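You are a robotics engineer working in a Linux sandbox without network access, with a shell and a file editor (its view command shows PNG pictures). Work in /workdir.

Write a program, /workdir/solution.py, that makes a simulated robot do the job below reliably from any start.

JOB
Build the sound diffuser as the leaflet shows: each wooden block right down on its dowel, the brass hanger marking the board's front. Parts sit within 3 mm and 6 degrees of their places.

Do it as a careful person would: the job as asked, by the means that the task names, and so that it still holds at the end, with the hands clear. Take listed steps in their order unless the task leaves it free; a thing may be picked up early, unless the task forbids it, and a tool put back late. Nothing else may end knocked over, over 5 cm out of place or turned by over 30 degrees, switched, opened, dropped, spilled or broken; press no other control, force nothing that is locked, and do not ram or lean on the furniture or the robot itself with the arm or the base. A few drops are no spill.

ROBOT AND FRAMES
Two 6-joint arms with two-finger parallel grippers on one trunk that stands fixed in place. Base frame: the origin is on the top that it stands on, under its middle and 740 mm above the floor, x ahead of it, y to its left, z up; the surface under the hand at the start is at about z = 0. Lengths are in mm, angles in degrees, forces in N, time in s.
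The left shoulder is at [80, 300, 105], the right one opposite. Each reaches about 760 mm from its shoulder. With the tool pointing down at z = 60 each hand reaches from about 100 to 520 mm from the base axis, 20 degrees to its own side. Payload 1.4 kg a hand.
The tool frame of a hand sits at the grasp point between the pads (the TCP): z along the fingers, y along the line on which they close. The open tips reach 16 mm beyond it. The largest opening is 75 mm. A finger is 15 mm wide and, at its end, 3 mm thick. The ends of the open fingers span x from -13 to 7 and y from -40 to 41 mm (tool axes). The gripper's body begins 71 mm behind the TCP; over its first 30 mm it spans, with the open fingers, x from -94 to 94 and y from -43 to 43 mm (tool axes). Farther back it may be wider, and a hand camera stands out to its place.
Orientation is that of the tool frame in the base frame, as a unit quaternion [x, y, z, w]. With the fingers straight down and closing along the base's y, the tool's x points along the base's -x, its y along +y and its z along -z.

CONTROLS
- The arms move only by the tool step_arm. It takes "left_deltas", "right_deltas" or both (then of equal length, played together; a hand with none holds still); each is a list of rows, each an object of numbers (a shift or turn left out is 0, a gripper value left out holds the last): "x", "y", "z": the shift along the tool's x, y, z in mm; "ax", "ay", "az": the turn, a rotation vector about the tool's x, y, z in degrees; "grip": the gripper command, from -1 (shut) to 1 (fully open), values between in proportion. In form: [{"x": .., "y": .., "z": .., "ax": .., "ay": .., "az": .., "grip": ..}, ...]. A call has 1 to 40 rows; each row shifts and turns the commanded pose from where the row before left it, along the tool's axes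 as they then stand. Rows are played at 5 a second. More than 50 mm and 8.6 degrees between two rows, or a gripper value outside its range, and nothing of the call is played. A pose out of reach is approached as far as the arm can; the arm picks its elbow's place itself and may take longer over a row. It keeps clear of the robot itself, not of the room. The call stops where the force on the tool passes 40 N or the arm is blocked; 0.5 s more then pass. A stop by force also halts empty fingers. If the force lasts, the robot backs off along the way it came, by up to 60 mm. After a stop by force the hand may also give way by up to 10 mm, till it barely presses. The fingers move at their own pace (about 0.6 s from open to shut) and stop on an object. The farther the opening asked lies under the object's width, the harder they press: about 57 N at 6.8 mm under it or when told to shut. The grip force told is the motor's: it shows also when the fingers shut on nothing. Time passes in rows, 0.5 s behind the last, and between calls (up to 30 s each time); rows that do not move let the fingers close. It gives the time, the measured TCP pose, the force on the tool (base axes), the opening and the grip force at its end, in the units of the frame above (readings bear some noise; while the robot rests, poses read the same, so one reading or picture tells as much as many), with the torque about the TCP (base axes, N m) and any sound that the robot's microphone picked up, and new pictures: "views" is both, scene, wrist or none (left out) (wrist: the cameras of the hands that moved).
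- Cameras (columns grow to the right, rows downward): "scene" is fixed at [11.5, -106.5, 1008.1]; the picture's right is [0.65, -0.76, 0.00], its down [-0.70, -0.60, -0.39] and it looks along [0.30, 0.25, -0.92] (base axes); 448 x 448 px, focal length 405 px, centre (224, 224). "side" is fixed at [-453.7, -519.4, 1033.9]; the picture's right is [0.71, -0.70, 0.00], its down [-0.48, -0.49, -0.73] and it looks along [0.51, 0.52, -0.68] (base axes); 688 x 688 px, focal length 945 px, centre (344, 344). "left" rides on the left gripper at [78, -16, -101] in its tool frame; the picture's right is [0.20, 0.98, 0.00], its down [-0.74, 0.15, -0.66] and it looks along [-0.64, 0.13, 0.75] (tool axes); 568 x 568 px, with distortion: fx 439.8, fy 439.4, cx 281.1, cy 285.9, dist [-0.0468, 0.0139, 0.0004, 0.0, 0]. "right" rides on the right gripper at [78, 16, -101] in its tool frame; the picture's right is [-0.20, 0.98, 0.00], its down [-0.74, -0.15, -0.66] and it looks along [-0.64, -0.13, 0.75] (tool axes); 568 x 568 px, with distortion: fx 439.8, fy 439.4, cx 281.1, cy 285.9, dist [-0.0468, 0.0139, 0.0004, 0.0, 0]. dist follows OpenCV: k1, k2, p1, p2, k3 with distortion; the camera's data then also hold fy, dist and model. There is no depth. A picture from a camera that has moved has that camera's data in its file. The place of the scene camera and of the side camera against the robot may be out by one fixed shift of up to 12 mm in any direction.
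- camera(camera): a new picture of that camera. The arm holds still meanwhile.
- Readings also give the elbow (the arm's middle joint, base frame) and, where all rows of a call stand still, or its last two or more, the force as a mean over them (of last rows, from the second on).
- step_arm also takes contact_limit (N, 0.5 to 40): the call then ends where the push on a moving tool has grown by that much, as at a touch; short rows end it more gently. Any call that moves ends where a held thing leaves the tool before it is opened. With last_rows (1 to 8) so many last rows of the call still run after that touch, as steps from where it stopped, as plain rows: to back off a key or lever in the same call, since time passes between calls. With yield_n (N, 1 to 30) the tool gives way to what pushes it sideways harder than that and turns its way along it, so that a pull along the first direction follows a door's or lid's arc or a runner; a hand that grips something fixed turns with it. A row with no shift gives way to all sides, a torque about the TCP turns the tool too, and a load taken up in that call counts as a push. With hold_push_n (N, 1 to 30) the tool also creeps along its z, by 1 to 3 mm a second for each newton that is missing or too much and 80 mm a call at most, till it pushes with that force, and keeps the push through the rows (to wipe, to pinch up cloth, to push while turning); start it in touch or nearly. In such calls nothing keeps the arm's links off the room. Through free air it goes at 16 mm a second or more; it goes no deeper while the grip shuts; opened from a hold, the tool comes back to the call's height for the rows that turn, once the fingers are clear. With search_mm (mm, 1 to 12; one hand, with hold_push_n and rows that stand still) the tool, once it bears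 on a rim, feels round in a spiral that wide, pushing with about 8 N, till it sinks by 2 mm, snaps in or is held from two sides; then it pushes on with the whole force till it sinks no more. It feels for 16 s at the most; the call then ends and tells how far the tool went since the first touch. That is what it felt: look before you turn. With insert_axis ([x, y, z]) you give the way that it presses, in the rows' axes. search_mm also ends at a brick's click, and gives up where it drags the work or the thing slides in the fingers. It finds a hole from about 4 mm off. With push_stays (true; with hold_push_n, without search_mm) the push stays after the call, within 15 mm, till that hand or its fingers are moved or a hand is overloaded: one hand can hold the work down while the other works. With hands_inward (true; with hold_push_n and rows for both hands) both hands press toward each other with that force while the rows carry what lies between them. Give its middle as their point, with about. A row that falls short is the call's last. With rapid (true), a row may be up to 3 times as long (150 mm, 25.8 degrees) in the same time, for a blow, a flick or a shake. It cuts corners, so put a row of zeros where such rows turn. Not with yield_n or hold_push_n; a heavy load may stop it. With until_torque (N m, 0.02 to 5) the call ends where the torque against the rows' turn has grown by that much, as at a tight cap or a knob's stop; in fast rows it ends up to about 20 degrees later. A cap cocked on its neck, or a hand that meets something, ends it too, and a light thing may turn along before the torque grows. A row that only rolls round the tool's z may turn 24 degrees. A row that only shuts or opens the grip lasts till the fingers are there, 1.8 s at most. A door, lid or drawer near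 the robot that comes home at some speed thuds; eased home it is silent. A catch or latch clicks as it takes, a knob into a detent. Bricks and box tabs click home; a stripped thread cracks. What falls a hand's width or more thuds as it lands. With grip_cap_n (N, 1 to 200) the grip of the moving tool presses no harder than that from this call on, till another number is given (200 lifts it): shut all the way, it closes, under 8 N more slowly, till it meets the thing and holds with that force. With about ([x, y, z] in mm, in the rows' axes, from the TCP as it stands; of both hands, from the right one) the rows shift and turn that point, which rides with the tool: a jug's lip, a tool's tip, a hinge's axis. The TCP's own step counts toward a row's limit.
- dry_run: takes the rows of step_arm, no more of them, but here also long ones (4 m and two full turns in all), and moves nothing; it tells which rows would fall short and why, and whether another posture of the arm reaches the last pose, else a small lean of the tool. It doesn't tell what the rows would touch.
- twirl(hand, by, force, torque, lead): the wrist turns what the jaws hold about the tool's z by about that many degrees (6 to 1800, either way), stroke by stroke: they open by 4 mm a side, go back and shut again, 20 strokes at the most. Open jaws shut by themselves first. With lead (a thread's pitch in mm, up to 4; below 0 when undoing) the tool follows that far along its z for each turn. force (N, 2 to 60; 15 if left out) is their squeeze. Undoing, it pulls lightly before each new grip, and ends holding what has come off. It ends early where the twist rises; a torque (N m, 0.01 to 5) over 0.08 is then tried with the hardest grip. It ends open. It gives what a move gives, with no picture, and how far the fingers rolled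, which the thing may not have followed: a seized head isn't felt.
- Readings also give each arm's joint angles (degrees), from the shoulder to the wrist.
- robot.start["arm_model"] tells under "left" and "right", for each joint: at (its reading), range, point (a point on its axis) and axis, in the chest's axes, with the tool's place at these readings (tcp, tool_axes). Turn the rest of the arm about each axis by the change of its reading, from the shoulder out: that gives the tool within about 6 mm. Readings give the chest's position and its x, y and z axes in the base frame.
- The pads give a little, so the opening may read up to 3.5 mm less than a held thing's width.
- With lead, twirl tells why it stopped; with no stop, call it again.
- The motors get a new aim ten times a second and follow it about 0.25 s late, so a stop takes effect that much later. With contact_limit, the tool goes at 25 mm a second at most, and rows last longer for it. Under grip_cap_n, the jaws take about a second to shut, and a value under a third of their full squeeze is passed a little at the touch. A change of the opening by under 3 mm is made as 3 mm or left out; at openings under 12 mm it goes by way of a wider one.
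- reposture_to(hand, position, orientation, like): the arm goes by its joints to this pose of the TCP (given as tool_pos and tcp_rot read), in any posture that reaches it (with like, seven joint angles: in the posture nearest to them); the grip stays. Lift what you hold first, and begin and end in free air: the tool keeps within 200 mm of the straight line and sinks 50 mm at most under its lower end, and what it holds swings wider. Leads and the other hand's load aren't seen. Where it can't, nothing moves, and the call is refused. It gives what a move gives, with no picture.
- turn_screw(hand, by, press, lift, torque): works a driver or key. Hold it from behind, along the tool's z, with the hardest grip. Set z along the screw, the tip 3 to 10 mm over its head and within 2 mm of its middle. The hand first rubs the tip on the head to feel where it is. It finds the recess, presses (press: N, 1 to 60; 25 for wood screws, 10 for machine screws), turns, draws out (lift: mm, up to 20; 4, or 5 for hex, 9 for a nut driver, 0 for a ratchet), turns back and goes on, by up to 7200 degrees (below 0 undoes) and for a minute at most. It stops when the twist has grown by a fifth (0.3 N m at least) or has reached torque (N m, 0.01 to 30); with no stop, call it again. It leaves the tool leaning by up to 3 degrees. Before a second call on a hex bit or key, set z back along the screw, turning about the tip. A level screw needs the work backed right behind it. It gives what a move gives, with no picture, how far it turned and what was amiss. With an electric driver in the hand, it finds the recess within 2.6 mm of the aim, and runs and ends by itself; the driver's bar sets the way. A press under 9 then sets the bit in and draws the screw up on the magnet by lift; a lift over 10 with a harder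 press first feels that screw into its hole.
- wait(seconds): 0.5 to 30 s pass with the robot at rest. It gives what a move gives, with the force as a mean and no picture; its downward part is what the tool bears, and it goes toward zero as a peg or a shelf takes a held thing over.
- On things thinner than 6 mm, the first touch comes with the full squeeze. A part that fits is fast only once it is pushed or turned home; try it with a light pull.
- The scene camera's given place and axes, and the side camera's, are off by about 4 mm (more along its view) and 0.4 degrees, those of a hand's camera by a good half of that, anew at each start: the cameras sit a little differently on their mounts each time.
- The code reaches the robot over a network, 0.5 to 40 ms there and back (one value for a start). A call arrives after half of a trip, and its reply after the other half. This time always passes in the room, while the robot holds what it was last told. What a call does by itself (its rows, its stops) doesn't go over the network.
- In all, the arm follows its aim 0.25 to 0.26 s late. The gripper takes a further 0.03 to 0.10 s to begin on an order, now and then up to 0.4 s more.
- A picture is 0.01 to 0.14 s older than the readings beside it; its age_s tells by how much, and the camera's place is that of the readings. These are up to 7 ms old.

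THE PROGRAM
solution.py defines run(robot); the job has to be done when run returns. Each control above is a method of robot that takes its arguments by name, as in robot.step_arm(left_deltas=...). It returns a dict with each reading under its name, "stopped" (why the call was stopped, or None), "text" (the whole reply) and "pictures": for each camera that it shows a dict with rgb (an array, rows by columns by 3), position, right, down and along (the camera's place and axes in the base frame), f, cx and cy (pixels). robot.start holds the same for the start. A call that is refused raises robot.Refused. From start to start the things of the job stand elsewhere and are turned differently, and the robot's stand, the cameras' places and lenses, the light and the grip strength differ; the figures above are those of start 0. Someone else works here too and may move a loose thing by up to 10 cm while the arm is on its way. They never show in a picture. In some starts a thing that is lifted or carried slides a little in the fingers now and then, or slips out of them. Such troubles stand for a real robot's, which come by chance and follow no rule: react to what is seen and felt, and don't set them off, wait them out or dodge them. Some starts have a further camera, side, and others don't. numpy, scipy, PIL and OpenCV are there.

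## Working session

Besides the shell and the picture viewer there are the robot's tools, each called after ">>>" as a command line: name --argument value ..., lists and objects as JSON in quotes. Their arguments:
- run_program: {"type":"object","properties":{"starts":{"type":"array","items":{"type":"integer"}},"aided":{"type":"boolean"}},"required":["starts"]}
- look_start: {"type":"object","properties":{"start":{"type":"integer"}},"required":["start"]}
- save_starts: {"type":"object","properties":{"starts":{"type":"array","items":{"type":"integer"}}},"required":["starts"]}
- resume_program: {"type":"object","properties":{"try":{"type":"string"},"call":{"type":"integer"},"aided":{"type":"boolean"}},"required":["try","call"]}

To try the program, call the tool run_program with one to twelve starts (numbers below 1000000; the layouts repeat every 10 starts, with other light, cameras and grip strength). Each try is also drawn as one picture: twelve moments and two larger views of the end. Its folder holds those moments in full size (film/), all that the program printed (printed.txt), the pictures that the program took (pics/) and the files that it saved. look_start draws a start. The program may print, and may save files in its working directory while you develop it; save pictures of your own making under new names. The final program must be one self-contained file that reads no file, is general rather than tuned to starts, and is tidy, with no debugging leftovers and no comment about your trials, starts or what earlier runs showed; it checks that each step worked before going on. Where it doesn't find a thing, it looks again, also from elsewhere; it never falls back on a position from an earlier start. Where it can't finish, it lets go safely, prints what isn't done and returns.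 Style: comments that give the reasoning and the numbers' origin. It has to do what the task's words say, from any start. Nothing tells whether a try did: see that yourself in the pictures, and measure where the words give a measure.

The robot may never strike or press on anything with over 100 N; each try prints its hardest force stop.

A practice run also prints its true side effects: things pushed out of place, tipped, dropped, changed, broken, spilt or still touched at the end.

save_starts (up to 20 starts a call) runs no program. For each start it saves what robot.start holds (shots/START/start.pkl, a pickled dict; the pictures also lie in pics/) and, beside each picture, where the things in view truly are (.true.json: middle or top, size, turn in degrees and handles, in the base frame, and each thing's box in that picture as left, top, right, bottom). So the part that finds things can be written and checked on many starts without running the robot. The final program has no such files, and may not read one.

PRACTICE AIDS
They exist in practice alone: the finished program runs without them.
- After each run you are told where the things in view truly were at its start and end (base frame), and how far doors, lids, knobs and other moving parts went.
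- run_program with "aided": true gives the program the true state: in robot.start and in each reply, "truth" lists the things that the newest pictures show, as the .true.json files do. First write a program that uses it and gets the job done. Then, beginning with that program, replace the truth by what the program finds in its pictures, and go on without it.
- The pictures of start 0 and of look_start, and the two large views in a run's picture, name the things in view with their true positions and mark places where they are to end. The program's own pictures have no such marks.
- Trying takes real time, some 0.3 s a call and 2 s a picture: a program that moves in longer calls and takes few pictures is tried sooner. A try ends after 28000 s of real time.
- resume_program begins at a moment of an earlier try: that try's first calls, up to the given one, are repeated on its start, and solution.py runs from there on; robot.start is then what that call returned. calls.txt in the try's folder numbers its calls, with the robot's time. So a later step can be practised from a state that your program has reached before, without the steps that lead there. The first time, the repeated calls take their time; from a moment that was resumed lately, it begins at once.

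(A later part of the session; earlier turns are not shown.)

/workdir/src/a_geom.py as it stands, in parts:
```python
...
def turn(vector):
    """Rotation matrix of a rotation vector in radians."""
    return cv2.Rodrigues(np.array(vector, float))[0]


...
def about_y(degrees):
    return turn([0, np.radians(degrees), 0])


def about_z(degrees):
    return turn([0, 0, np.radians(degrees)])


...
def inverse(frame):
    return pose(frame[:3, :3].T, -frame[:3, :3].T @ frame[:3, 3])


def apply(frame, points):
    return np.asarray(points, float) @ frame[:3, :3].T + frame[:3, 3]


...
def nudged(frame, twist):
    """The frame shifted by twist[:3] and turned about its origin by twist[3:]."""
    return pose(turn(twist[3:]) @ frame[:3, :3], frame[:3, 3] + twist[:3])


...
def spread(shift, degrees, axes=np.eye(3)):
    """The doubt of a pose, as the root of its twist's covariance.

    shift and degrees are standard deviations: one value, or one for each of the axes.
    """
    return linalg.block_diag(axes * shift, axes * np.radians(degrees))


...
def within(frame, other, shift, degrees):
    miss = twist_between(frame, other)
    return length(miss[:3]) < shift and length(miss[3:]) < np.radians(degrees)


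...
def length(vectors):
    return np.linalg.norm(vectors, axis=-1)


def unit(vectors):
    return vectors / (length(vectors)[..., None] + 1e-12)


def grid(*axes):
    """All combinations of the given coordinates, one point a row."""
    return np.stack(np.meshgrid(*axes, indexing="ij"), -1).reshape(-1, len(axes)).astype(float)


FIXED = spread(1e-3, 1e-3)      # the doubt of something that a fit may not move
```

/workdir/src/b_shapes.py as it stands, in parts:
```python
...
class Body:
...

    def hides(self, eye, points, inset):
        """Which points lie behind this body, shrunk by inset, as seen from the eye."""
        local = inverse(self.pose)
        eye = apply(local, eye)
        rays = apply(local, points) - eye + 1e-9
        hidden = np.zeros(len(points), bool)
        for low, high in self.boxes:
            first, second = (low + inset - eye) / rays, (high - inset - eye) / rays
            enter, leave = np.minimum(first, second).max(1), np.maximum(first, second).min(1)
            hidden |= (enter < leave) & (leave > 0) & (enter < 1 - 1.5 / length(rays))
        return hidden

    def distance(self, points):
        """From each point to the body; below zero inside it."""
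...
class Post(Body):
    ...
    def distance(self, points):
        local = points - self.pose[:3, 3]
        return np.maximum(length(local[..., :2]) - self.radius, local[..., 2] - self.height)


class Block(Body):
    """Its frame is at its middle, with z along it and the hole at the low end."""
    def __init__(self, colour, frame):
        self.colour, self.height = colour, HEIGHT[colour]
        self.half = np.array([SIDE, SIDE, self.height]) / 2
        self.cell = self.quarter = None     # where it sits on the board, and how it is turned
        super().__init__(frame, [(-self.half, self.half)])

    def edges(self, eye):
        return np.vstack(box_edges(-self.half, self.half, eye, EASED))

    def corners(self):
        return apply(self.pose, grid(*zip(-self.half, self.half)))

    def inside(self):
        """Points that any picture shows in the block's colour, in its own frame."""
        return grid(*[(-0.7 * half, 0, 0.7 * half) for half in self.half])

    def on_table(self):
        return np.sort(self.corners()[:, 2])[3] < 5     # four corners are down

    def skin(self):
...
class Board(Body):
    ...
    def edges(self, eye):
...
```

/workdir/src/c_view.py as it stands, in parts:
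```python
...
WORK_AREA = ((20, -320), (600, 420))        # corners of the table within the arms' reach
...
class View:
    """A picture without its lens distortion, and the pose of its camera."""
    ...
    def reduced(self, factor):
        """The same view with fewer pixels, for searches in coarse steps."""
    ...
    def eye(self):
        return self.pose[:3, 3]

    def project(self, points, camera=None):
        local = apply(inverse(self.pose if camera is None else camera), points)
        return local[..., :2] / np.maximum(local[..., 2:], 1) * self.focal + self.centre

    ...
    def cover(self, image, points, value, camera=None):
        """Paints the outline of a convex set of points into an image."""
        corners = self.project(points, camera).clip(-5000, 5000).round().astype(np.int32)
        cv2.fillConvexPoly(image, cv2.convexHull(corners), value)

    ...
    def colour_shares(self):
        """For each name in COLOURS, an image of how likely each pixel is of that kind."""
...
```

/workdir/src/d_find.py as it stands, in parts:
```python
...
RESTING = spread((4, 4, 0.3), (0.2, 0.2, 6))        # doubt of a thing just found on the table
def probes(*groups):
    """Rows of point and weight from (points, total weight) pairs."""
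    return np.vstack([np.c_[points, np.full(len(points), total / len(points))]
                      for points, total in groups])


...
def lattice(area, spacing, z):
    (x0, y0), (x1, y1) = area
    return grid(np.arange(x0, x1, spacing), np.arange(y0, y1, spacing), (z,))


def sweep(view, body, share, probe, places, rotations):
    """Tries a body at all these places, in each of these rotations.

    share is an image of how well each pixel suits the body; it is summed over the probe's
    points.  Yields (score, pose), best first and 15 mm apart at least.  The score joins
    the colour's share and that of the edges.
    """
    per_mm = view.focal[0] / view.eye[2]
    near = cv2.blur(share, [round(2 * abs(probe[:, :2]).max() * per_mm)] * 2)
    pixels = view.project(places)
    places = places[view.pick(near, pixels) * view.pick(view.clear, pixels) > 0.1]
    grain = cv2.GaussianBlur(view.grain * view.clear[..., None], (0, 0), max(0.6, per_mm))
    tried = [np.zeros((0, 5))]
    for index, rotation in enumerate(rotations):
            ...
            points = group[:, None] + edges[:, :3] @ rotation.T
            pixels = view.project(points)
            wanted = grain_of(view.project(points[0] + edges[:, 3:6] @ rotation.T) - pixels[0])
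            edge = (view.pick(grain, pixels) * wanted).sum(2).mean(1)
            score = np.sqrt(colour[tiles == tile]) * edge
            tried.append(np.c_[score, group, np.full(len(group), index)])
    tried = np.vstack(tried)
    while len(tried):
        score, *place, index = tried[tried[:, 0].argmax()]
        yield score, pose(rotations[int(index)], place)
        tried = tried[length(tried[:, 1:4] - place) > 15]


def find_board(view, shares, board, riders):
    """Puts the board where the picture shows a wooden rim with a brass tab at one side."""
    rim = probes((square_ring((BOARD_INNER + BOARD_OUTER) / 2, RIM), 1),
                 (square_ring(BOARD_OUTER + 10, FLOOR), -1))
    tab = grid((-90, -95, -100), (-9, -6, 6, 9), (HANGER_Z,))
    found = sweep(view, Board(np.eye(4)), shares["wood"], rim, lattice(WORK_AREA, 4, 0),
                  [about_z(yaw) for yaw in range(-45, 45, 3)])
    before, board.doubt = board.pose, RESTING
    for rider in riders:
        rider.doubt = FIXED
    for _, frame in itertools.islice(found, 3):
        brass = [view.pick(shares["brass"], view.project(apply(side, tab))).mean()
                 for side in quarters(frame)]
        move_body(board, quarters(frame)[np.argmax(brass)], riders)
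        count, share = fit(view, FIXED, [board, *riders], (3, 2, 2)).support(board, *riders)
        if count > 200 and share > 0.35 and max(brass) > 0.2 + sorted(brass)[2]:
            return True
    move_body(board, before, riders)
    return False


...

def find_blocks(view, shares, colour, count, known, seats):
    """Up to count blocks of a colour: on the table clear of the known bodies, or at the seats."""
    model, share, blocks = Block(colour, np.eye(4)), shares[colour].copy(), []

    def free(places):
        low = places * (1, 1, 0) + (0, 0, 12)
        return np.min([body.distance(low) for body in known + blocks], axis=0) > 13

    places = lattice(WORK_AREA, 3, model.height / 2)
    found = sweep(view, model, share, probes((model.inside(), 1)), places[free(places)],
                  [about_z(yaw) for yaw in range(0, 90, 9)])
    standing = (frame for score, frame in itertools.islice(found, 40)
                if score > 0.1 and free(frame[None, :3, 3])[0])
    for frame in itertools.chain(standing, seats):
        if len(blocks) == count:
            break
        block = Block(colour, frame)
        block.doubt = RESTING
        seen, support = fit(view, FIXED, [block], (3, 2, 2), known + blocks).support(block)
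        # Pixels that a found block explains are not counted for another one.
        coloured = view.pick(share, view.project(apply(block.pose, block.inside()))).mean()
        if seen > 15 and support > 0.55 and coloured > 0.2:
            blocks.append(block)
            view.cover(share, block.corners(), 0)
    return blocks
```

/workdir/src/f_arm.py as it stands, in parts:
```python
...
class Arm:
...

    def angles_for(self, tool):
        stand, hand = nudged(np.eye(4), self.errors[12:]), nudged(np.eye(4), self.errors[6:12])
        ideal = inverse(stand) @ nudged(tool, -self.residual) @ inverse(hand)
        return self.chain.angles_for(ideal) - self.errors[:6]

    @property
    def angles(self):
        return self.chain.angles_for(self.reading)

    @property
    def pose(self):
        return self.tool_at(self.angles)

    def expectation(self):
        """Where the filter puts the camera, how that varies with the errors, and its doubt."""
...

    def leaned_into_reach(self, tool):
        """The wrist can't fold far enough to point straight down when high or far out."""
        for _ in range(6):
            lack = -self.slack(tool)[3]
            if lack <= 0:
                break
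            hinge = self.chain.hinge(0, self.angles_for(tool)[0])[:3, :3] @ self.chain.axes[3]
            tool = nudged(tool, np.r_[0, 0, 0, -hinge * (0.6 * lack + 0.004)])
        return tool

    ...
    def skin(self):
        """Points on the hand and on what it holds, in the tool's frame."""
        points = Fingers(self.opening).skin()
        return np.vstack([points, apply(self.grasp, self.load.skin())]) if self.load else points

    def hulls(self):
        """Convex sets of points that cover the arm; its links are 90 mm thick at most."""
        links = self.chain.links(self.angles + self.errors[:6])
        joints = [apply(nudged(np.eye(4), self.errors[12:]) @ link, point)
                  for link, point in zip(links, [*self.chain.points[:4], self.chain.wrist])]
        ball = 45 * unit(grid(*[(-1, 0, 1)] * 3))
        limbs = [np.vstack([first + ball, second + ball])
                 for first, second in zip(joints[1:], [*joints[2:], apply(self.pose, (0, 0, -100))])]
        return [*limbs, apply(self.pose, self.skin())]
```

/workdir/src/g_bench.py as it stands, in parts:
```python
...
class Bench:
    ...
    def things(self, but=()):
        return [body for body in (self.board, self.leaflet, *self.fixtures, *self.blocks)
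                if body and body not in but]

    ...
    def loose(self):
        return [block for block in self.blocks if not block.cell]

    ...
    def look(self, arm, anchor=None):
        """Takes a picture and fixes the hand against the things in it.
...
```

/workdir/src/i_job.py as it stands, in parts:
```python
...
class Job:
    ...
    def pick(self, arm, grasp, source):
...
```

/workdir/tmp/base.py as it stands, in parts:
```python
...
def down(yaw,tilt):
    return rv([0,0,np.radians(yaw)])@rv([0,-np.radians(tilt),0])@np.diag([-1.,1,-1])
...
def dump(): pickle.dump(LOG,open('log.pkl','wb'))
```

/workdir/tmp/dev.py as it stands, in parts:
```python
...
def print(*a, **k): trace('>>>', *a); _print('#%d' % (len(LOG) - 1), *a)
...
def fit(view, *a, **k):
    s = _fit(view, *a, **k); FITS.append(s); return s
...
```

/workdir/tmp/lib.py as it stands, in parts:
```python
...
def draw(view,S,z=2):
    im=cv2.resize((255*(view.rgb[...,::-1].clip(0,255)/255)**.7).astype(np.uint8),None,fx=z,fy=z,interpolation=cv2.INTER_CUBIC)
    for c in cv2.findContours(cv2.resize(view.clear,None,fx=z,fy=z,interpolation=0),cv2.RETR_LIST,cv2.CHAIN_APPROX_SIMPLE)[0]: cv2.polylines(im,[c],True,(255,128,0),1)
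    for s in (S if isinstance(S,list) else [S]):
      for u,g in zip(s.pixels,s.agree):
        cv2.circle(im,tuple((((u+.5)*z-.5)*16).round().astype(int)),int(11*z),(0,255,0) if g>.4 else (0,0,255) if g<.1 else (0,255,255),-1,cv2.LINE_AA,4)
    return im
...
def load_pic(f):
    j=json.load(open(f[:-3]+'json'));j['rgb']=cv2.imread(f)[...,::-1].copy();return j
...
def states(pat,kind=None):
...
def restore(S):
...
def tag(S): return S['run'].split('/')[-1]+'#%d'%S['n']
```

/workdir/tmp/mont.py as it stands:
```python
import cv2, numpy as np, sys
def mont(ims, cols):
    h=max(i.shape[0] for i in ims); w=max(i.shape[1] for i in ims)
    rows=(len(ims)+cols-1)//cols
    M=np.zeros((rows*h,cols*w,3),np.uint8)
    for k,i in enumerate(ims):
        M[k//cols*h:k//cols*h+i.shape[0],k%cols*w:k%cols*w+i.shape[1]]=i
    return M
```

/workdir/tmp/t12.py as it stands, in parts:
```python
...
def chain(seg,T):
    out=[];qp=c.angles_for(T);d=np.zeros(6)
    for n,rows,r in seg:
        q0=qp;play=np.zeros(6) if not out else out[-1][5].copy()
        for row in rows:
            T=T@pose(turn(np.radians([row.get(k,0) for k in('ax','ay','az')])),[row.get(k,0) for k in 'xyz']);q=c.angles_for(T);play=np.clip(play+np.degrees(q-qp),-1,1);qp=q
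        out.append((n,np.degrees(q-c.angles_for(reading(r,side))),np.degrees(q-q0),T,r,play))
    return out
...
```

```bash
cd /workdir/runs; sed -n '/#376 t/,/#399 t/p' 009_start30/trace.txt | grep -v "check\|anchor" | cut -c1-200; python3 - <<'E'
import pickle
L=pickle.load(open('/workdir/runs/009_start30/log.pkl','rb'))
for n in (379,395): print(L[n][2]['text'][:1500][L[n][2]['text'].find('left_joint'):][:200], [ (k,v) for k,v in L[n][2].items() if 'reach' in k or 'allow' in k])
E
```

```text
  #376 t576.5 l n4 [392.4 161.5 133.2] F [ 5.1 -0.7 -0.9] w 46.1   
  #377 look 285 0.86 fits 1 jump [-0.1 -0.5 -0.1  0.  -0.  -0.1]
MOVE black[ 35. 231.  44.] right lean 32 lift 46 ease 15 15 [180.  -20.   44.5] cpu 2.2
  #378 t584.1 l n21 [290.8 399.3 157.5] F [1.1 0.6 1.3] w 46.1   
  #379 t590.2 r n29 [ 84.6 211.9 152.8] F [ -1.3 -10.   -5.2] w 50.2   ['right hand out of reach, approached as far as the arm can']
  #380 look 55 0.00 fits 5 jump [0. 0. 0. 0. 0. 0.]
  #380 search 1.8s [] LACKING
>>> Looking again: the black block is not where it was
  #381 t599.0 r n27 [ 84.5 211.9 153.5] F [-0.3  0.7 -0.2] w 50.2   ['right hand out of reach, approached as far as the arm can']
  #382 search 0.7s ['black[ 134. -103.   45.]'] all
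MOVE black[ 134. -103.   45.] left lean 16 lift 36 ease 15 14 (2, 1) cpu 1.4
  #383 t602.4 l n21 [290.9 398.6 157.4] F [ 0.9  0.1 -0.1] w 46.1   ['left hand out of reach, approached as far as the arm can']
  #384 look 0 0.00 fits 5 jump [0. 0. 0. 0. 0. 0.]
  #384 search 0.5s [] LACKING
>>> Looking again: the black block is not where it was
  #385 t608.6 l n1 [290.9 398.6 157.5] F [ 0.8  0.2 -0.5] w 46.1   ['left hand out of reach, approached as far as the arm can']
  #386 search 0.6s ['black[ 134. -103.   44.]'] all
MOVE black[ 134. -103.   44.] left lean 16 lift 36 ease 15 14 (2, 1) cpu 1.6
  #387 t612.1 l n21 [290.9 398.6 157.5] F [ 1.3 -0.2 -0.3] w 46.1   ['left hand out of reach, approached as far as the arm can']
  #388 look 0 0.00 fits 5 jump [0. 0. 0. 0. 0. 0.]
  #388 search 0.4s [] LACKING
>>> Looking again: the black block is not where it was
  #389 t619.0 l n1 [290.9 398.6 157.5] F [-0.4  0.2  0. ] w 46.1   ['left hand out of reach, approached as far as the arm can']
  #390 search 0.6s ['black[ 134. -103.   45.]'] all
MOVE black[ 134. -103.   45.] left lean 16 lift 36 ease 15 14 (2, 1) cpu 1.0
  #391 t621.7 l n21 [290.9 398.6 157.6] F [ 0.5  0.4 -0.4] w 46.1   ['left hand out of reach, approached as far as the arm can']
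  #392 look 0 0.00 fits 5 jump [0. 0. 0. 0. 0. 0.]
  #392 search 0.4s [] LACKING
>>> Looking again: the black block is not where it was
  #393 t626.7 l n1 [290.8 398.6 157.6] F [-0.2  0.5 -0.1] w 46.1   ['left hand out of reach, approached as far as the arm can']
  #394 search 0.6s ['black[ 134. -103.   45.]'] all
  #395 t628.6 l n12 [290.8 398.6 157.6] F [-0.1 -0.2  0.5] w 46.1   ['left hand out of reach, approached as far as the arm can']
  #396 look 0 0.00 fits 5 jump [0. 0. 0. 0. 0. 0.]
  #397 t633.2 l n11 [290.8 398.6 157.6] F [ 0.1 -0.4  0.9] w 46.1   ['left hand out of reach, approached as far as the arm can']
  #398 look 0 0.00 fits 5 jump [0. 0. 0. 0. 0. 0.]
  #399 t637.9 l n20 [290.8 398.6 157.7] F [ 1.2  0.6 -0.3] w 46.1   ['left hand out of reach, approached as far as the arm can']
left_joint angles: [-24.4, 1.0, 0.0, 95.6, 78.7, 89.3, 3.9]
left_elbow: [81.9, 310.0, 368.8]
right_tool_pos: [84.6, 211.9, 152.8]
right_tcp_rot: [-0.655, 0.707, 0.185, 0.195]
right_contact_force: [-1. [('right hand out of reach, approached as far as the arm can', 'row 27 (row 27: the arm would meet the other arm; short by 21.0 mm and 2.0 degrees)'), ("right joints allow a turn about the tool's z of", [10.0, -20.0])]
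left_joint angles: [-24.3, 1.0, 0.0, 95.5, 78.7, 89.3, 4.0]
left_elbow: [81.9, 310.0, 368.8]
left hand out of reach, approached as far as the arm can: row 1 (row 1: the arm would meet the other arm; s [('left hand out of reach, approached as far as the arm can', 'row 1 (row 1: the arm would meet the other arm; short by 9.0 mm and 2.0 degrees)'), ("left joints allow a turn about the tool's z of", [0.0, -10.0])]
```

```bash
cd /workdir/tmp; rm -f a.png; cat > t29.py <<'E'
from lib import *
ims=[]
for run,lo in (('009_start24',343),('009_start30',326)):
    L=pickle.load(open(f'/workdir/runs/{run}/log.pkl','rb'));seen=[]
    for S in states(run):
        if S['n']<lo or S['kind']=='plan' or not S['file']: continue
        T=[t for t in L[S['n']][2].get('truth',[]) if 'black diff' in t['name'] and t['centre'][2]<25]
        cam=S['file'].split('_')[-1][:-4]
        if not T or (cam in('scene','side') and cam in seen): continue
        b,arm,_=restore(S);v=View(load_pic(S['file']));u=v.project(np.array(T[0]['centre']))
        key=cam if cam in('scene','side') else tuple((v.eye/30).round())
        if key in seen or u.min()<20 or u.max()>v.rgb.shape[0]-20: continue
        seen.append(key);r=int(70*v.focal[0]/length(v.eye-T[0]['centre']))
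        c=cv2.getRectSubPix(v.rgb[...,::-1].copy(),(2*r,2*r),tuple(u));c=cv2.resize((255*(c.clip(0,255)/255)**.6).astype(np.uint8),(300,300),interpolation=cv2.INTER_CUBIC)
        cv2.putText(c,f'{run[-2:]}#{S["n"]} {cam}',(3,14),0,.5,(255,255,255));ims.append(c)
    print(T)
ims+=[ims[0]*0]*(-len(ims)%5)
cv2.imwrite('a.png',np.vstack([np.hstack(ims[k:k+5]) for k in range(0,min(15,len(ims)),5)]))
E
python3 t29.py
```

```text
[{'name': 'black diffuser block', 'centre': [161.0, 199.0, 18.0], 'size': [35.0, 35.0, 89.0], 'yaw': 7.0, 'tilt': 90, 'foot_top_z': [0.0, 35.0]}]
[{'name': 'black diffuser block', 'centre': [120.0, -82.0, 18.0], 'size': [35.0, 35.0, 89.0], 'yaw': -142.0, 'tilt': 90, 'foot_top_z': [0.0, 35.0]}]
```

View /workdir/tmp/a.png

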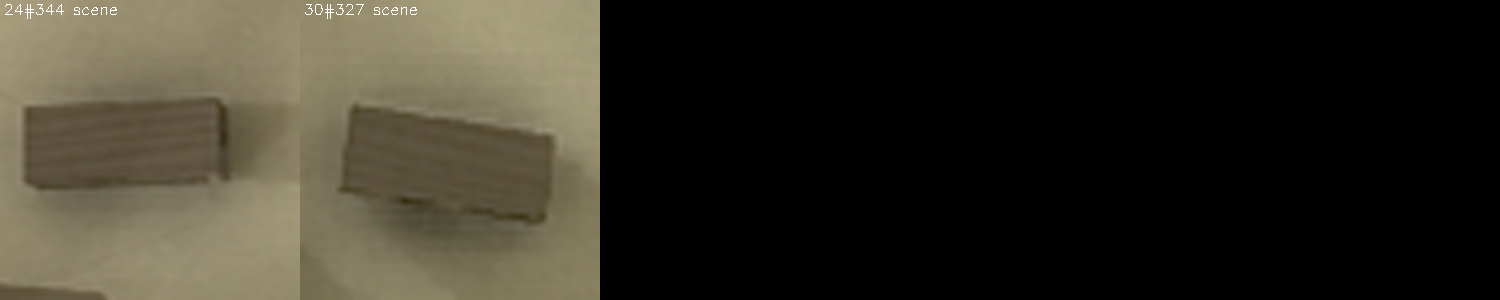

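```bash
cd /workdir; ls src; grep -n "range(-8, 9, 2)\|mount_support < " src/f_arm.py; ls /tmp/bash_jobs.*/ | tail -2; pgrep -a python | head
```

```text
a_geom.py
b_shapes.py
c_view.py
d_find.py
e_chain.py
f_arm.py
g_bench.py
h_plan.py
i_job.py
92:        if self.mount_support < 0.75 and self.opening > OPEN - 1:
101:        for ahead in range(-8, 9, 2):
25ceb4db2c6b
```

```bash
cd /workdir; cp -r src tmp/src_009; python3 - <<'E'
def sub(f,a,b,n=1):
    s=open(f).read(); assert s.count(a)>=1,(f,a); open(f,'w').write(s.replace(a,b) if n==0 else s.replace(a,b,n))
def between(f,a,b,new):
    s=open(f).read();i=s.index(a);j=s.index(b,i) if b else len(s);open(f,'w').write(s[:i]+new+s[j:])
f='src/b_shapes.py'
sub(f,'''    def on_table(self):
        return np.sort(self.corners()[:, 2])[3] < 5     # four corners are down
''','''    def top(self):
        return self.corners()[:, 2].max()

    def on_table(self):
        """Whether it rests flat on the table: four corners are down."""
        return np.sort(self.corners()[:, 2])[3] < 3

    def upright(self):
        return self.on_table() and self.pose[2, 2] > 0.9

    def levelled(self):
        """The nearest pose with a face flat on the table."""
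        axis = abs(self.pose[2, :3]).argmax()
        up = self.pose[:3, axis] * np.sign(self.pose[2, axis])
        return pose(turn(np.cross(up, (0, 0, 1))) @ self.pose[:3, :3], (*self.pose[:2, 3], self.half[axis]))

    def ends(self):
        """The middle and the outward normal of its top and of its foot."""
        normals = [self.pose[:3, 2], -self.pose[:3, 2]]
        return [(self.pose[:3, 3] + normal * self.height / 2, normal) for normal in normals]
''')
sub(f,'''        self.cell = self.quarter = None     # where it sits on the board, and how it is turned
''','''        self.cell = self.quarter = None     # where it sits on the board, and how it is turned
        self.hole_known = False             # till an end is seen, the hole may be at either
''')
f='src/f_arm.py'
sub(f,'range(-8, 9, 2)','range(-10, 11, 2)')
between(f,'''        links = self.chain.links(self.angles + self.errors[:6])''',None,'''        chain = self.chain
        links = [self.stand @ link for link in chain.links(self.angles + self.errors[:6])]
        shoulder, elbow, knuckle = (apply(links[k], chain.points[k]) for k in (1, 2, 3))
        wrist, motor = apply(links[3], [chain.wrist, chain.wrist - 65 * chain.axes[4]])
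        limbs = ((shoulder, elbow), (elbow, knuckle), (knuckle, wrist, motor),
                 (wrist, apply(self.pose, (0, 0, -100))))
        ball = 45 * unit(grid(*[(-1, 0, 1)] * 3))
        return [np.vstack([joint + ball for joint in limb]) for limb in limbs] \\
            + [apply(self.pose, self.skin())]
''')
sub(f,'''    def angles_for(self, tool):
        stand, hand = nudged(np.eye(4), self.errors[12:]), nudged(np.eye(4), self.errors[6:12])
        ideal = inverse(stand) @ nudged(tool, -self.residual) @ inverse(hand)
        return self.chain.angles_for(ideal) - self.errors[:6]
''','''    def angles_for(self, tool):
        hand = nudged(np.eye(4), self.errors[6:12])
        ideal = inverse(self.stand) @ nudged(tool, -self.residual) @ inverse(hand)
        return self.chain.angles_for(ideal) - self.errors[:6]

    @property
    def stand(self):
        return nudged(np.eye(4), self.errors[12:])

    @property
    def foot(self):
        """Where the swivel's axis meets the table."""
        return apply(self.stand, self.chain.points[0])[:2]
''')
sub(f,'''    def leaned_into_reach(self, tool):''','''    def crowded(self, tool):
        """Whether the robot would stop the hand here, its camera near this arm's shoulder
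        (it does so at 80 mm from the swivel) or its fingers near the other arm's."""
        return (length(apply(tool, self.mount[:3, 3])[:2] - self.foot) < 95
                or length(tool[:2, 3] - self.foot * (1, -1)) < 190)

    def leaned_into_reach(self, tool):''')

f='src/d_find.py'
sub(f,'''def sweep(view, body, share, probe, places, rotations):''','''def sweep(view, body, share, probe, places, rotations, apart=15):''')
sub(f,'''Yields (score, pose), best first and 15 mm apart at least.  The score joins
    the colour's share and that of the edges.''','''Yields poses that lie apart by that many mm, the best in colour and edges first.''')
sub(f,'''        score, *place, index = tried[tried[:, 0].argmax()]
        yield score, pose(rotations[int(index)], place)
        tried = tried[length(tried[:, 1:4] - place) > 15]''','''        _, *place, index = tried[tried[:, 0].argmax()]
        yield pose(rotations[int(index)], place)
        tried = tried[length(tried[:, 1:4] - place) > apart]''')
sub(f,'for _, frame in itertools.islice(found','for frame in itertools.islice(found',0)
between(f,'def find_blocks(',None,'''def room_at(places, bodies):
    return np.min([body.distance(places) for body in bodies], axis=0)


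def unexplained(view, shares, colour, known):
    """The share of a colour in the pixels that no known block or drawing accounts for."""
    share = shares[colour].copy()
    for body in known:
        if isinstance(body, Leaflet) or isinstance(body, Block) and body.colour == colour:
            view.cover(share, body.corners(), 0)
    return share


def evidence(view, share, block, doubt, reaches, known):
    """Fits a block; returns the share of its edges that are seen, if its colour is too."""
    block.doubt = doubt
    count, support = fit(view, FIXED, [block], reaches, known).support(block)
    coloured = view.pick(share, view.project(apply(block.pose, block.inside()))).mean()
    return support * min(1, count / 40) * (coloured > 0.2)


def find_standing(view, shares, colour, count, known):
    """Up to count blocks of a colour that stand on the table, clear of the known bodies."""
    model, blocks = Block(colour, np.eye(4)), []
    share = unexplained(view, shares, colour, known)
    places = lattice(WORK_AREA, 3, model.height / 2)
    found = sweep(view, model, share, probes((model.inside(), 1)), places[room_at(places, known) > 13],
                  [about_z(yaw) for yaw in range(0, 90, 9)])
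    for frame in itertools.islice(found, 40):
        block = Block(colour, frame)
        if len(blocks) < count and room_at(frame[:3, 3], known + blocks) > 13 \\
                and evidence(view, share, block, RESTING, (3, 2, 2), known + blocks) > 0.55:
            blocks.append(block)
            view.cover(share, block.corners(), 0)
    return blocks


# Every way that a block may lie, in steps of about 15 degrees.
ANY_WAY = [about_z(yaw) @ about_y(tilt) @ about_z(roll) for tilt in range(0, 91, 15)
           for yaw in np.linspace(0, 360, 1 + int(23 * np.sin(np.radians(tilt))), endpoint=False)
           for roll in range(0, 90, 15)]


def sweep_anyhow(view, share, colour, known, apart):
    """Likely poses of a block that may stand, lie or lean anywhere, the best first."""
    model = Block(colour, np.eye(4))
    places = np.vstack([lattice(WORK_AREA, 4, z) for z in range(16, 130, 14)])
    # A block's middle shows well inside its colour, and is not far from what it rests on.
    inner = cv2.blur(share, [round(25 * view.focal[0] / view.eye[2])] * 2)
    places = places[view.pick(inner, view.project(places)) > 0.25]
    room = np.minimum(room_at(places, known), places[:, 2])
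    places = places[(room > 11) & (room < length(model.half))]
    places = places[np.argsort(-view.pick(inner, view.project(places)))[:2000]]
    return sweep(view, model, share, probes((model.inside(), 1)), places, ANY_WAY, apart)


def find_anyhow(view, colour, known, seats):
    """A block of a colour in a hand's picture, however it lies; None if there is none."""
    coarse = view.reduced(3)
    shares = [unexplained(each, each.colour_shares(), colour, known) for each in (view, coarse)]
    found = []
    for frame in [*seats, *itertools.islice(sweep_anyhow(coarse, shares[1], colour, known, 6), 30)]:
        block = Block(colour, frame)
        if evidence(coarse, shares[1], block, spread(10, 10), (5, 4, 3, 2, 2), known) > 0.3:
            score = evidence(view, shares[0], block, spread(5, 5), (5, 3, 2, 2), known)
            found.append((score * (room_at(apply(block.pose, block.inside()), known).min() > -2), block))
            if within(block.pose, block.levelled(), 12, 10):    # flat on the table is likeliest
                flat = Block(colour, block.levelled())
                found.append((1.1 * evidence(view, shares[0], flat, RESTING, (12, 8, 5, 3, 2, 2), known), flat))
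    score, block = max(found, key=lambda entry: entry[0], default=(0, None))
    return block if score > 0.55 else None
''')
f='src/b_shapes.py'
sub(f,'''    def corners(self):
        return apply(self.pose, grid(*zip(-self.half, self.half)))

''','')
sub(f,'''    def hides(self, eye, points, inset):''','''    def corners(self):
        return apply(self.pose, np.vstack([grid(*box.T) for box in self.boxes]))

    def hides(self, eye, points, inset):''')
E
cd tmp; cat > t30.py <<'E'
# any-pose search on hand views: forget one well-seen block and seek it again
from lib import *
SS=states('009*','look');rng=np.random.default_rng(int(sys.argv[1]));res=[];ims=[]
for k in rng.permutation(len(SS))[:int(sys.argv[2])]:
    S=SS[k]
    if any(a['load'] for a in S['arms']): continue
    b,arm,an=restore(S);al=b.align;got=[];b.align=lambda *a:(got.append(al(*a)),got[0])[1];b.search=lambda v:None
    try: v=b.look(arm,None)
    except Trouble: continue
    full=lambda x:len(x.edges(apply(inverse(x.pose),v.eye)))
    c=[x for x in b.loose() if x in got[0].bodies and got[0].support(x)[0]>.7*full(x) and got[0].support(x)[1]>.5]
    if not c: continue
    x=c[rng.integers(len(c))];t=time.time();ghost=find_anyhow(v,x.colour,b.things(),[]) if rng.random()<.4 else None
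    b.blocks.remove(x);t=time.time();f=find_anyhow(v,x.colour,b.things(),[]);t=time.time()-t
    e=None if f is None else length(f.corners()[:,None]-x.corners()).min(1).max()
    res.append(e is not None and e<3)
    if not res[-1] or ghost:
        print(tag(S),x.colour,e,'%.1fs'%t,'dist %.0f'%length(v.eye-x.pose[:3,3]),'GHOST' if ghost else '',flush=True);y=ghost or f or x
        im=draw(v,fit(v,FIXED,[y],(2,),b.things()),1);cv2.circle(im,tuple(v.project(x.pose[:3,3]).astype(int)),5,(255,0,255),-1)
        sh=v.colour_shares()[x.colour];ims.append(cv2.resize(np.vstack([im[:400],cv2.cvtColor((sh[:400]*255).astype(np.uint8),cv2.COLOR_GRAY2BGR)]),None,fx=.5,fy=.5))
print(sum(res),len(res));pickle.dump(ims,open(f'o{int(sys.argv[1])%2}.pkl','wb'))
E
cat > t31.py <<'E'
import pickle,cv2,numpy as np
ims=(pickle.load(open('o0.pkl','rb'))+pickle.load(open('o1.pkl','rb')))[:12];ims+=[ims[0]*0]*(-len(ims)%6)
cv2.imwrite('a.png',np.vstack([np.hstack(ims[k:k+6]) for k in range(0,len(ims),6)]))
E
rm -f a.png; export OMP_NUM_THREADS=1; time (python3 t30.py 0 70 > o0 2>&1 & python3 t30.py 1 70; wait; cat o0); python3 t31.py
```

```text
009_start30#329 black None 5.7s dist 180 
009_start27#245 red 17.878662584117897 18.2s dist 166 
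009_start30#53 white 21.175644880600675 13.3s dist 155 
009_start5#5 blue 61.878125308150096 20.0s dist 244 
009_start27#266 blue 33.709782529096415 23.1s dist 170 
009_start24#139 white 6.364936571381512 12.5s dist 158 
009_start23#191 black 26.216013704550658 11.3s dist 199 
009_start10#351 black None 7.0s dist 285 
17 25
009_start27#9 black None 0.4s dist 328 
009_start29#38 white 24.912759928088192 10.1s dist 155 
009_start5#214 black 72.34721072314858 42.0s dist 258 
009_start5#5 blue 61.878125308150096 19.5s dist 244 
009_start22#74 blue None 0.4s dist 192 
22 27
real	8m58.908s
user	17m10.323s
sys	0m2.269s
```

```bash
cd /workdir && ls && wc -l src/*.py tmp/dev.py tmp/lib.py && cat mk.sh
```

```text
mk.sh
pics
runs
shots
solution.py
src
start0
tmp
  144 src/a_geom.py
  223 src/b_shapes.py
  242 src/c_view.py
  182 src/d_find.py
   59 src/e_chain.py
  242 src/f_arm.py
  240 src/g_bench.py
  140 src/h_plan.py
  284 src/i_job.py
   75 tmp/dev.py
   61 tmp/lib.py
 1892 total
#!/bin/sh
cd /workdir; cat src/[a-z]_*.py > solution.py; for f in "$@"; do cat tmp/$f.py >> solution.py; done; python3 -c "import ast;ast.parse(open('solution.py').read())"
```

```bash
cd /workdir && cat src/a_geom.py src/b_shapes.py
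```

```text
"""Builds the sound diffuser: every block on its dowel, as the leaflet shows.

The blocks stand 1.4 mm apart on the board, while the arms' readings are out by
millimetres and degrees.  So everything is measured by fitting the edges of known
shapes to pictures:

  1. The fixed camera finds the board, the blocks and the leaflet, whose plan is read.
  2. Each hand looks at the board; that calibrates the arm against it.
  3. The blocks go on in the leaflet's order.  Each is looked at, gripped by its top,
     measured in the fingers, lowered over its dowel, pressed home and checked.

Lengths are in mm.  The "world" is the base frame as the fixed camera sees it.
"""
import copy
import itertools
from collections import namedtuple

import cv2
import numpy as np
from scipy import linalg, ndimage
from scipy.spatial.transform import Rotation

# The kit, measured in close pictures.  The leaflet's steps go from the shortest block
# to the tallest, so the top 21 mm of a block stand free for the fingers.
HEIGHT = {"white": 26.0, "red": 47.0, "blue": 68.0, "black": 89.0}
SIDE = 35.0                 # width of every block
EASED = 1.2                 # radius of a block's edges
PITCH = 36.4                # from dowel to dowel
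BOARD_OUTER, BOARD_INNER = 81.9, 73.1       # half widths, outside and inside the rim
BOARD_FOOT, FLOOR, RIM, DOWEL_TOP = 3.5, 18.2, 23.5, 31.3       # heights over the table
DOWEL_RADIUS, DOWEL_TIP_RADIUS = 4.0, 3.0
HANGER_END, HANGER_HALF, HANGER_Z = 104.0, 13.1, 7.9
CELLS = list(itertools.product(range(4), repeat=2))     # (row from the back, column from the left)

# The leaflet, measured from two cameras.  It leans back; its "from above" panel is a
# scale drawing of the board, 76 mm up the sheet and 86 mm from the sheet's right edge.
LEAFLET_LEAN = 60.0
PANEL_HALF, PANEL_UP = 45.8, 75.8
SHEET = ((-76.0, -86.0, -40.0), (231.0, 337.0, 0.0))    # corners, from the panel's middle


class Trouble(Exception):
    """A step did not work; the caller looks again and tries anew."""


# --------------------------------------------------------------------------------------
# Poses
# --------------------------------------------------------------------------------------
def turn(vector):
    """Rotation matrix of a rotation vector in radians."""
    return cv2.Rodrigues(np.array(vector, float))[0]


def turn_vector(matrix):
    return Rotation.from_matrix(matrix).as_rotvec()


def about_y(degrees):
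    return turn([0, np.radians(degrees), 0])


def about_z(degrees):
    return turn([0, 0, np.radians(degrees)])


def pose(rotation=np.eye(3), position=(0, 0, 0)):
    frame = np.eye(4)
    frame[:3, :3], frame[:3, 3] = rotation, position
    return frame


def squared_up(matrix):
    """The rotation nearest to a matrix whose entries were rounded."""
    left, _, right = np.linalg.svd(matrix)
    return left @ right


def inverse(frame):
    return pose(frame[:3, :3].T, -frame[:3, :3].T @ frame[:3, 3])


def apply(frame, points):
    return np.asarray(points, float) @ frame[:3, :3].T + frame[:3, 3]


def shifted(frame, shift):
    return pose(frame[:3, :3], frame[:3, 3] + shift)


def raised(frame, height):
    return shifted(frame, (0, 0, height))


def nudged(frame, twist):
    """The frame shifted by twist[:3] and turned about its origin by twist[3:]."""
    return pose(turn(twist[3:]) @ frame[:3, :3], frame[:3, 3] + twist[:3])


def twist_between(goal, frame):
    """The twist that nudges frame onto goal."""
    return np.r_[goal[:3, 3] - frame[:3, 3], turn_vector(goal[:3, :3] @ frame[:3, :3].T)]


def spread(shift, degrees, axes=np.eye(3)):
    """The doubt of a pose, as the root of its twist's covariance.

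    shift and degrees are standard deviations: one value, or one for each of the axes.
    """
    return linalg.block_diag(axes * shift, axes * np.radians(degrees))


def blend(start, end, share):
    return nudged(start, share * twist_between(end, start))


def quarters(frame):
    """The frame turned about its own z by each quarter turn."""
    return [frame @ pose(about_z(90 * k)) for k in range(4)]


def within(frame, other, shift, degrees):
    miss = twist_between(frame, other)
    return length(miss[:3]) < shift and length(miss[3:]) < np.radians(degrees)


def yaw_of(frame):
    return np.degrees(np.arctan2(frame[1, 0], frame[0, 0]))


def length(vectors):
    return np.linalg.norm(vectors, axis=-1)


def unit(vectors):
    return vectors / (length(vectors)[..., None] + 1e-12)


def grid(*axes):
    """All combinations of the given coordinates, one point a row."""
    return np.stack(np.meshgrid(*axes, indexing="ij"), -1).reshape(-1, len(axes)).astype(float)


FIXED = spread(1e-3, 1e-3)      # the doubt of something that a fit may not move


# --------------------------------------------------------------------------------------
# Shapes.  A body has a pose, boxes (low and high corner) that hide and obstruct, and
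# edges: rows of point, direction and kind (a step in colour, or a drawn line).
# --------------------------------------------------------------------------------------
STEP, LINE = 0, 1
SAMPLE_GAP = 4.0            # between the points on an edge


def segment(start, end, kind=STEP):
    """Points along an edge, leaving out 2 mm at each end, where other edges disturb."""
    start, end = np.asarray(start, float), np.asarray(end, float)
    span, direction = length(end - start) - 4, unit(end - start)
    count = max(1, round(span / SAMPLE_GAP))
    along = 2 + (np.arange(count) + 0.5) * span / count
    return np.c_[start + along[:, None] * direction, np.tile(direction, (count, 1)),
                 np.full(count, kind)]


def box_edges(low, high, eye, radius=0.0):
    """The edges of a box that face the eye, where they appear if eased by radius."""
    corners, edges = np.array([low, high], float), []
    for k, (a, b) in itertools.product(range(3), itertools.product((0, 1), repeat=2)):
        i, j = (k + 1) % 3, (k + 2) % 3
        start, outward = corners[0].copy(), np.zeros(3)
        start[i], start[j] = corners[a, i], corners[b, j]
        outward[i], outward[j] = 2 * a - 1, 2 * b - 1
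        end = start.copy()
        end[k] = corners[1, k]
        faces_seen = np.sum(outward * (eye - start) > 0)
        if faces_seen == 0:
            continue
        crest = unit(outward)
        if faces_seen == 1:     # an outline lies where the sight line grazes the rounding
            crest = unit(np.cross(end - start, eye - start))
            crest *= np.sign(crest @ outward)
        inset = radius * (crest - outward)
        edges.append(segment(start + inset, end + inset))
    return edges


def cell_middle(cell, z=0.0):
    return np.array([(1.5 - cell[0]) * PITCH, (1.5 - cell[1]) * PITCH, z])


class Body:
    base = None             # the body that this one rides on, if any
    doubt = FIXED           # how far a fit may move it

    def __init__(self, frame, boxes=()):
        self.pose, self.boxes = frame, [np.array(box, float) for box in boxes]

    def corners(self):
        return apply(self.pose, np.vstack([grid(*box.T) for box in self.boxes]))

    def hides(self, eye, points, inset):
        """Which points lie behind this body, shrunk by inset, as seen from the eye."""
        local = inverse(self.pose)
        eye = apply(local, eye)
        rays = apply(local, points) - eye + 1e-9
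        hidden = np.zeros(len(points), bool)
        for low, high in self.boxes:
            first, second = (low + inset - eye) / rays, (high - inset - eye) / rays
            enter, leave = np.minimum(first, second).max(1), np.maximum(first, second).min(1)
            hidden |= (enter < leave) & (leave > 0) & (enter < 1 - 1.5 / length(rays))
        return hidden

    def distance(self, points):
        """From each point to the body; below zero inside it."""
        local, nearest = apply(inverse(self.pose), points), np.inf
        for low, high in self.boxes:
            beyond = np.maximum(low - local, local - high)
            gap = length(np.maximum(beyond, 0)) + np.minimum(beyond.max(-1), 0)
            nearest = np.minimum(nearest, gap)
        return nearest


class Post(Body):
    """A round part of the robot that stands on the table."""

    def __init__(self, place, radius, height):
        self.radius, self.height = radius, height
        super().__init__(pose(position=(*place, 0)))

    def distance(self, points):
        local = points - self.pose[:3, 3]
        return np.maximum(length(local[..., :2]) - self.radius, local[..., 2] - self.height)


class Block(Body):
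    """Its frame is at its middle, with z along it and the hole at the low end."""

    def __init__(self, colour, frame):
        self.colour, self.height = colour, HEIGHT[colour]
        self.half = np.array([SIDE, SIDE, self.height]) / 2
        self.cell = self.quarter = None     # where it sits on the board, and how it is turned
        self.hole_known = False             # till an end is seen, the hole may be at either
        super().__init__(frame, [(-self.half, self.half)])

    def edges(self, eye):
        return np.vstack(box_edges(-self.half, self.half, eye, EASED))

    def inside(self):
        """Points that any picture shows in the block's colour, in its own frame."""
        return grid(*[(-0.7 * half, 0, 0.7 * half) for half in self.half])

    def top(self):
        return self.corners()[:, 2].max()

    def on_table(self):
        """Whether it rests flat on the table: four corners are down."""
        return np.sort(self.corners()[:, 2])[3] < 3

    def upright(self):
        return self.on_table() and self.pose[2, 2] > 0.9

    def levelled(self):
        """The nearest pose with a face flat on the table."""
        axis = abs(self.pose[2, :3]).argmax()
        up = self.pose[:3, axis] * np.sign(self.pose[2, axis])
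        return pose(turn(np.cross(up, (0, 0, 1))) @ self.pose[:3, :3], (*self.pose[:2, 3], self.half[axis]))

    def ends(self):
        """The middle and the outward normal of its top and of its foot."""
        normals = [self.pose[:3, 2], -self.pose[:3, 2]]
        return [(self.pose[:3, 3] + normal * self.height / 2, normal) for normal in normals]

    def skin(self):
        """Points on its sides, in its own frame, for collision checks."""
        points = grid(*[np.linspace(-half, half, 2 + int(half / 6)) for half in self.half])
        return points[abs(points[:, :2]).max(1) == SIDE / 2]


class Board(Body):
    """Its frame is on the table under its middle, with x away from the hanger."""

    def __init__(self, frame):
        self.plan = {}      # cell: colour; cells without a dowel are left out
        out, inner = BOARD_OUTER, BOARD_INNER
        super().__init__(frame, [
            ((-out, -out, BOARD_FOOT), (out, out, FLOOR)),
            ((-out, -out, FLOOR), (-inner, out, RIM)), ((inner, -out, FLOOR), (out, out, RIM)),
            ((-out, -out, FLOOR), (out, -inner, RIM)), ((-out, inner, FLOOR), (out, out, RIM))])

    def seat(self, cell):
        """The pose of the block that sits right down in this cell."""
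        return self.pose @ pose(position=cell_middle(cell, FLOOR + HEIGHT[self.plan[cell]] / 2))

    def edges(self, eye):
        out, inner = BOARD_OUTER, BOARD_INNER
        edges = box_edges((-out, -out, BOARD_FOOT), (out, out, RIM), eye)
        for at, z, kind in ((-inner, RIM, STEP), (inner, RIM, STEP), (-PITCH, FLOOR, LINE),
                            (0, FLOOR, LINE), (PITCH, FLOOR, LINE)):
            edges += [segment((at, -inner, z), (at, inner, z), kind),
                      segment((-inner, at, z), (inner, at, z), kind)]
        hanger = [(-out, -HANGER_HALF, HANGER_Z), (-HANGER_END, -HANGER_HALF, HANGER_Z),
                  (-HANGER_END, HANGER_HALF, HANGER_Z), (-out, HANGER_HALF, HANGER_Z)]
        edges += [segment(*pair) for pair in zip(hanger, hanger[1:])]
        for cell in self.plan:
            foot, top = cell_middle(cell, FLOOR), cell_middle(cell, DOWEL_TOP)
            away = unit((foot - eye) * (1, 1, 0))
            across = np.array([-away[1], away[0], 0])
            for flank in (-DOWEL_RADIUS * across, DOWEL_RADIUS * across):
                edges.append(segment(foot + flank, top + flank - (0, 0, 1.5)))
            edges.append(np.r_[top + DOWEL_TIP_RADIUS * away, across, STEP][None])
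        return np.vstack(edges)


class Leaflet(Body):
    """Its frame is at the middle of the plan, with x up the sheet and z out of it."""
    SCALE = PANEL_HALF / BOARD_OUTER

    def __init__(self, frame):
        super().__init__(frame, [SHEET])

    def edges(self, eye):
        edges = []
        for at, half in [(at * PITCH * self.SCALE, BOARD_INNER * self.SCALE) for at in (-1, 0, 1)] \
                + [(-PANEL_HALF, PANEL_HALF), (PANEL_HALF, PANEL_HALF)]:
            edges += [segment((at, -half, 0), (at, half, 0)), segment((-half, at, 0), (half, at, 0))]
        return np.vstack(edges)


class Fingers(Body):
    """The fingers' outline in the tool frame, fitted to both hand cameras' pictures."""
    # (x, distance out from the pad, z)
    PAD_EDGE = ((4.0, 0, 15.5), (-5.0, 0, 15.2), (-17.3, 0, 1.2), (-35.0, 0, -25.1))
    BACK_EDGE = ((6.9, 2.0, 15.1), (7.9, 6.4, -14.0), (9.3, 15.5, -39.9))
    # Sections from the tip to the carriage: z, least x, most x, thickness.
    SECTIONS = ((15.5, -5, 6.5, 3), (1, -17.5, 7.5, 4.5), (-14, -28, 8, 7), (-28, -40, 9, 13),
                (-40, -52, 10, 21), (-48, -66, 11, 36), (-55, -94, 12, 46))

    def __init__(self, opening):
        self.opening = opening
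        super().__init__(np.eye(4))

    def both(self, points):
        points = np.array(points, float) + (0, self.opening / 2, 0)
        return points * (1, -1, 1), points

    def edges(self, eye):
        return np.vstack([segment(*pair) for chain in (self.PAD_EDGE, self.BACK_EDGE)
                          for points in self.both(chain) for pair in zip(points, points[1:])])

    def hulls(self):
        """Convex pieces that cover what the hand's own camera sees of the hand."""
        rings = [grid((low, high), (0, thick), (z,)) for z, low, high, thick in self.SECTIONS]
        pieces = [piece for pair in zip(rings, rings[1:-1])
                  for piece in self.both(np.vstack(pair))]
        rail = grid((-70, 14), (-90, 90), (-67, -75))
        return pieces + [rail, *self.both(grid((-30, 14), (0, 46), (-48, -70)))]

    def skin(self):
        """Points on the sides and the underside of the hand, for collision checks."""
        sections, rings = np.array(self.SECTIONS, float), []
        for z in np.linspace(15.5, -55, 17):
            low, high, thick = (np.interp(-z, -sections[:, 0], sections[:, k]) for k in (1, 2, 3))
            rings.append(grid(np.linspace(low, high, 2 + int((high - low) / 9)), (0, thick), (z,)))
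        rail = grid(np.linspace(-94, 14, 10), np.linspace(-65, 65, 11), (-58,))
        top = grid((-94, -40, 14), (-65, 0, 65), (-100,))
        camera = grid(np.linspace(30, 98, 5), np.linspace(-36, 36, 5), (-82,))
        return np.vstack([*self.both(np.vstack(rings)), rail, top, camera])
```

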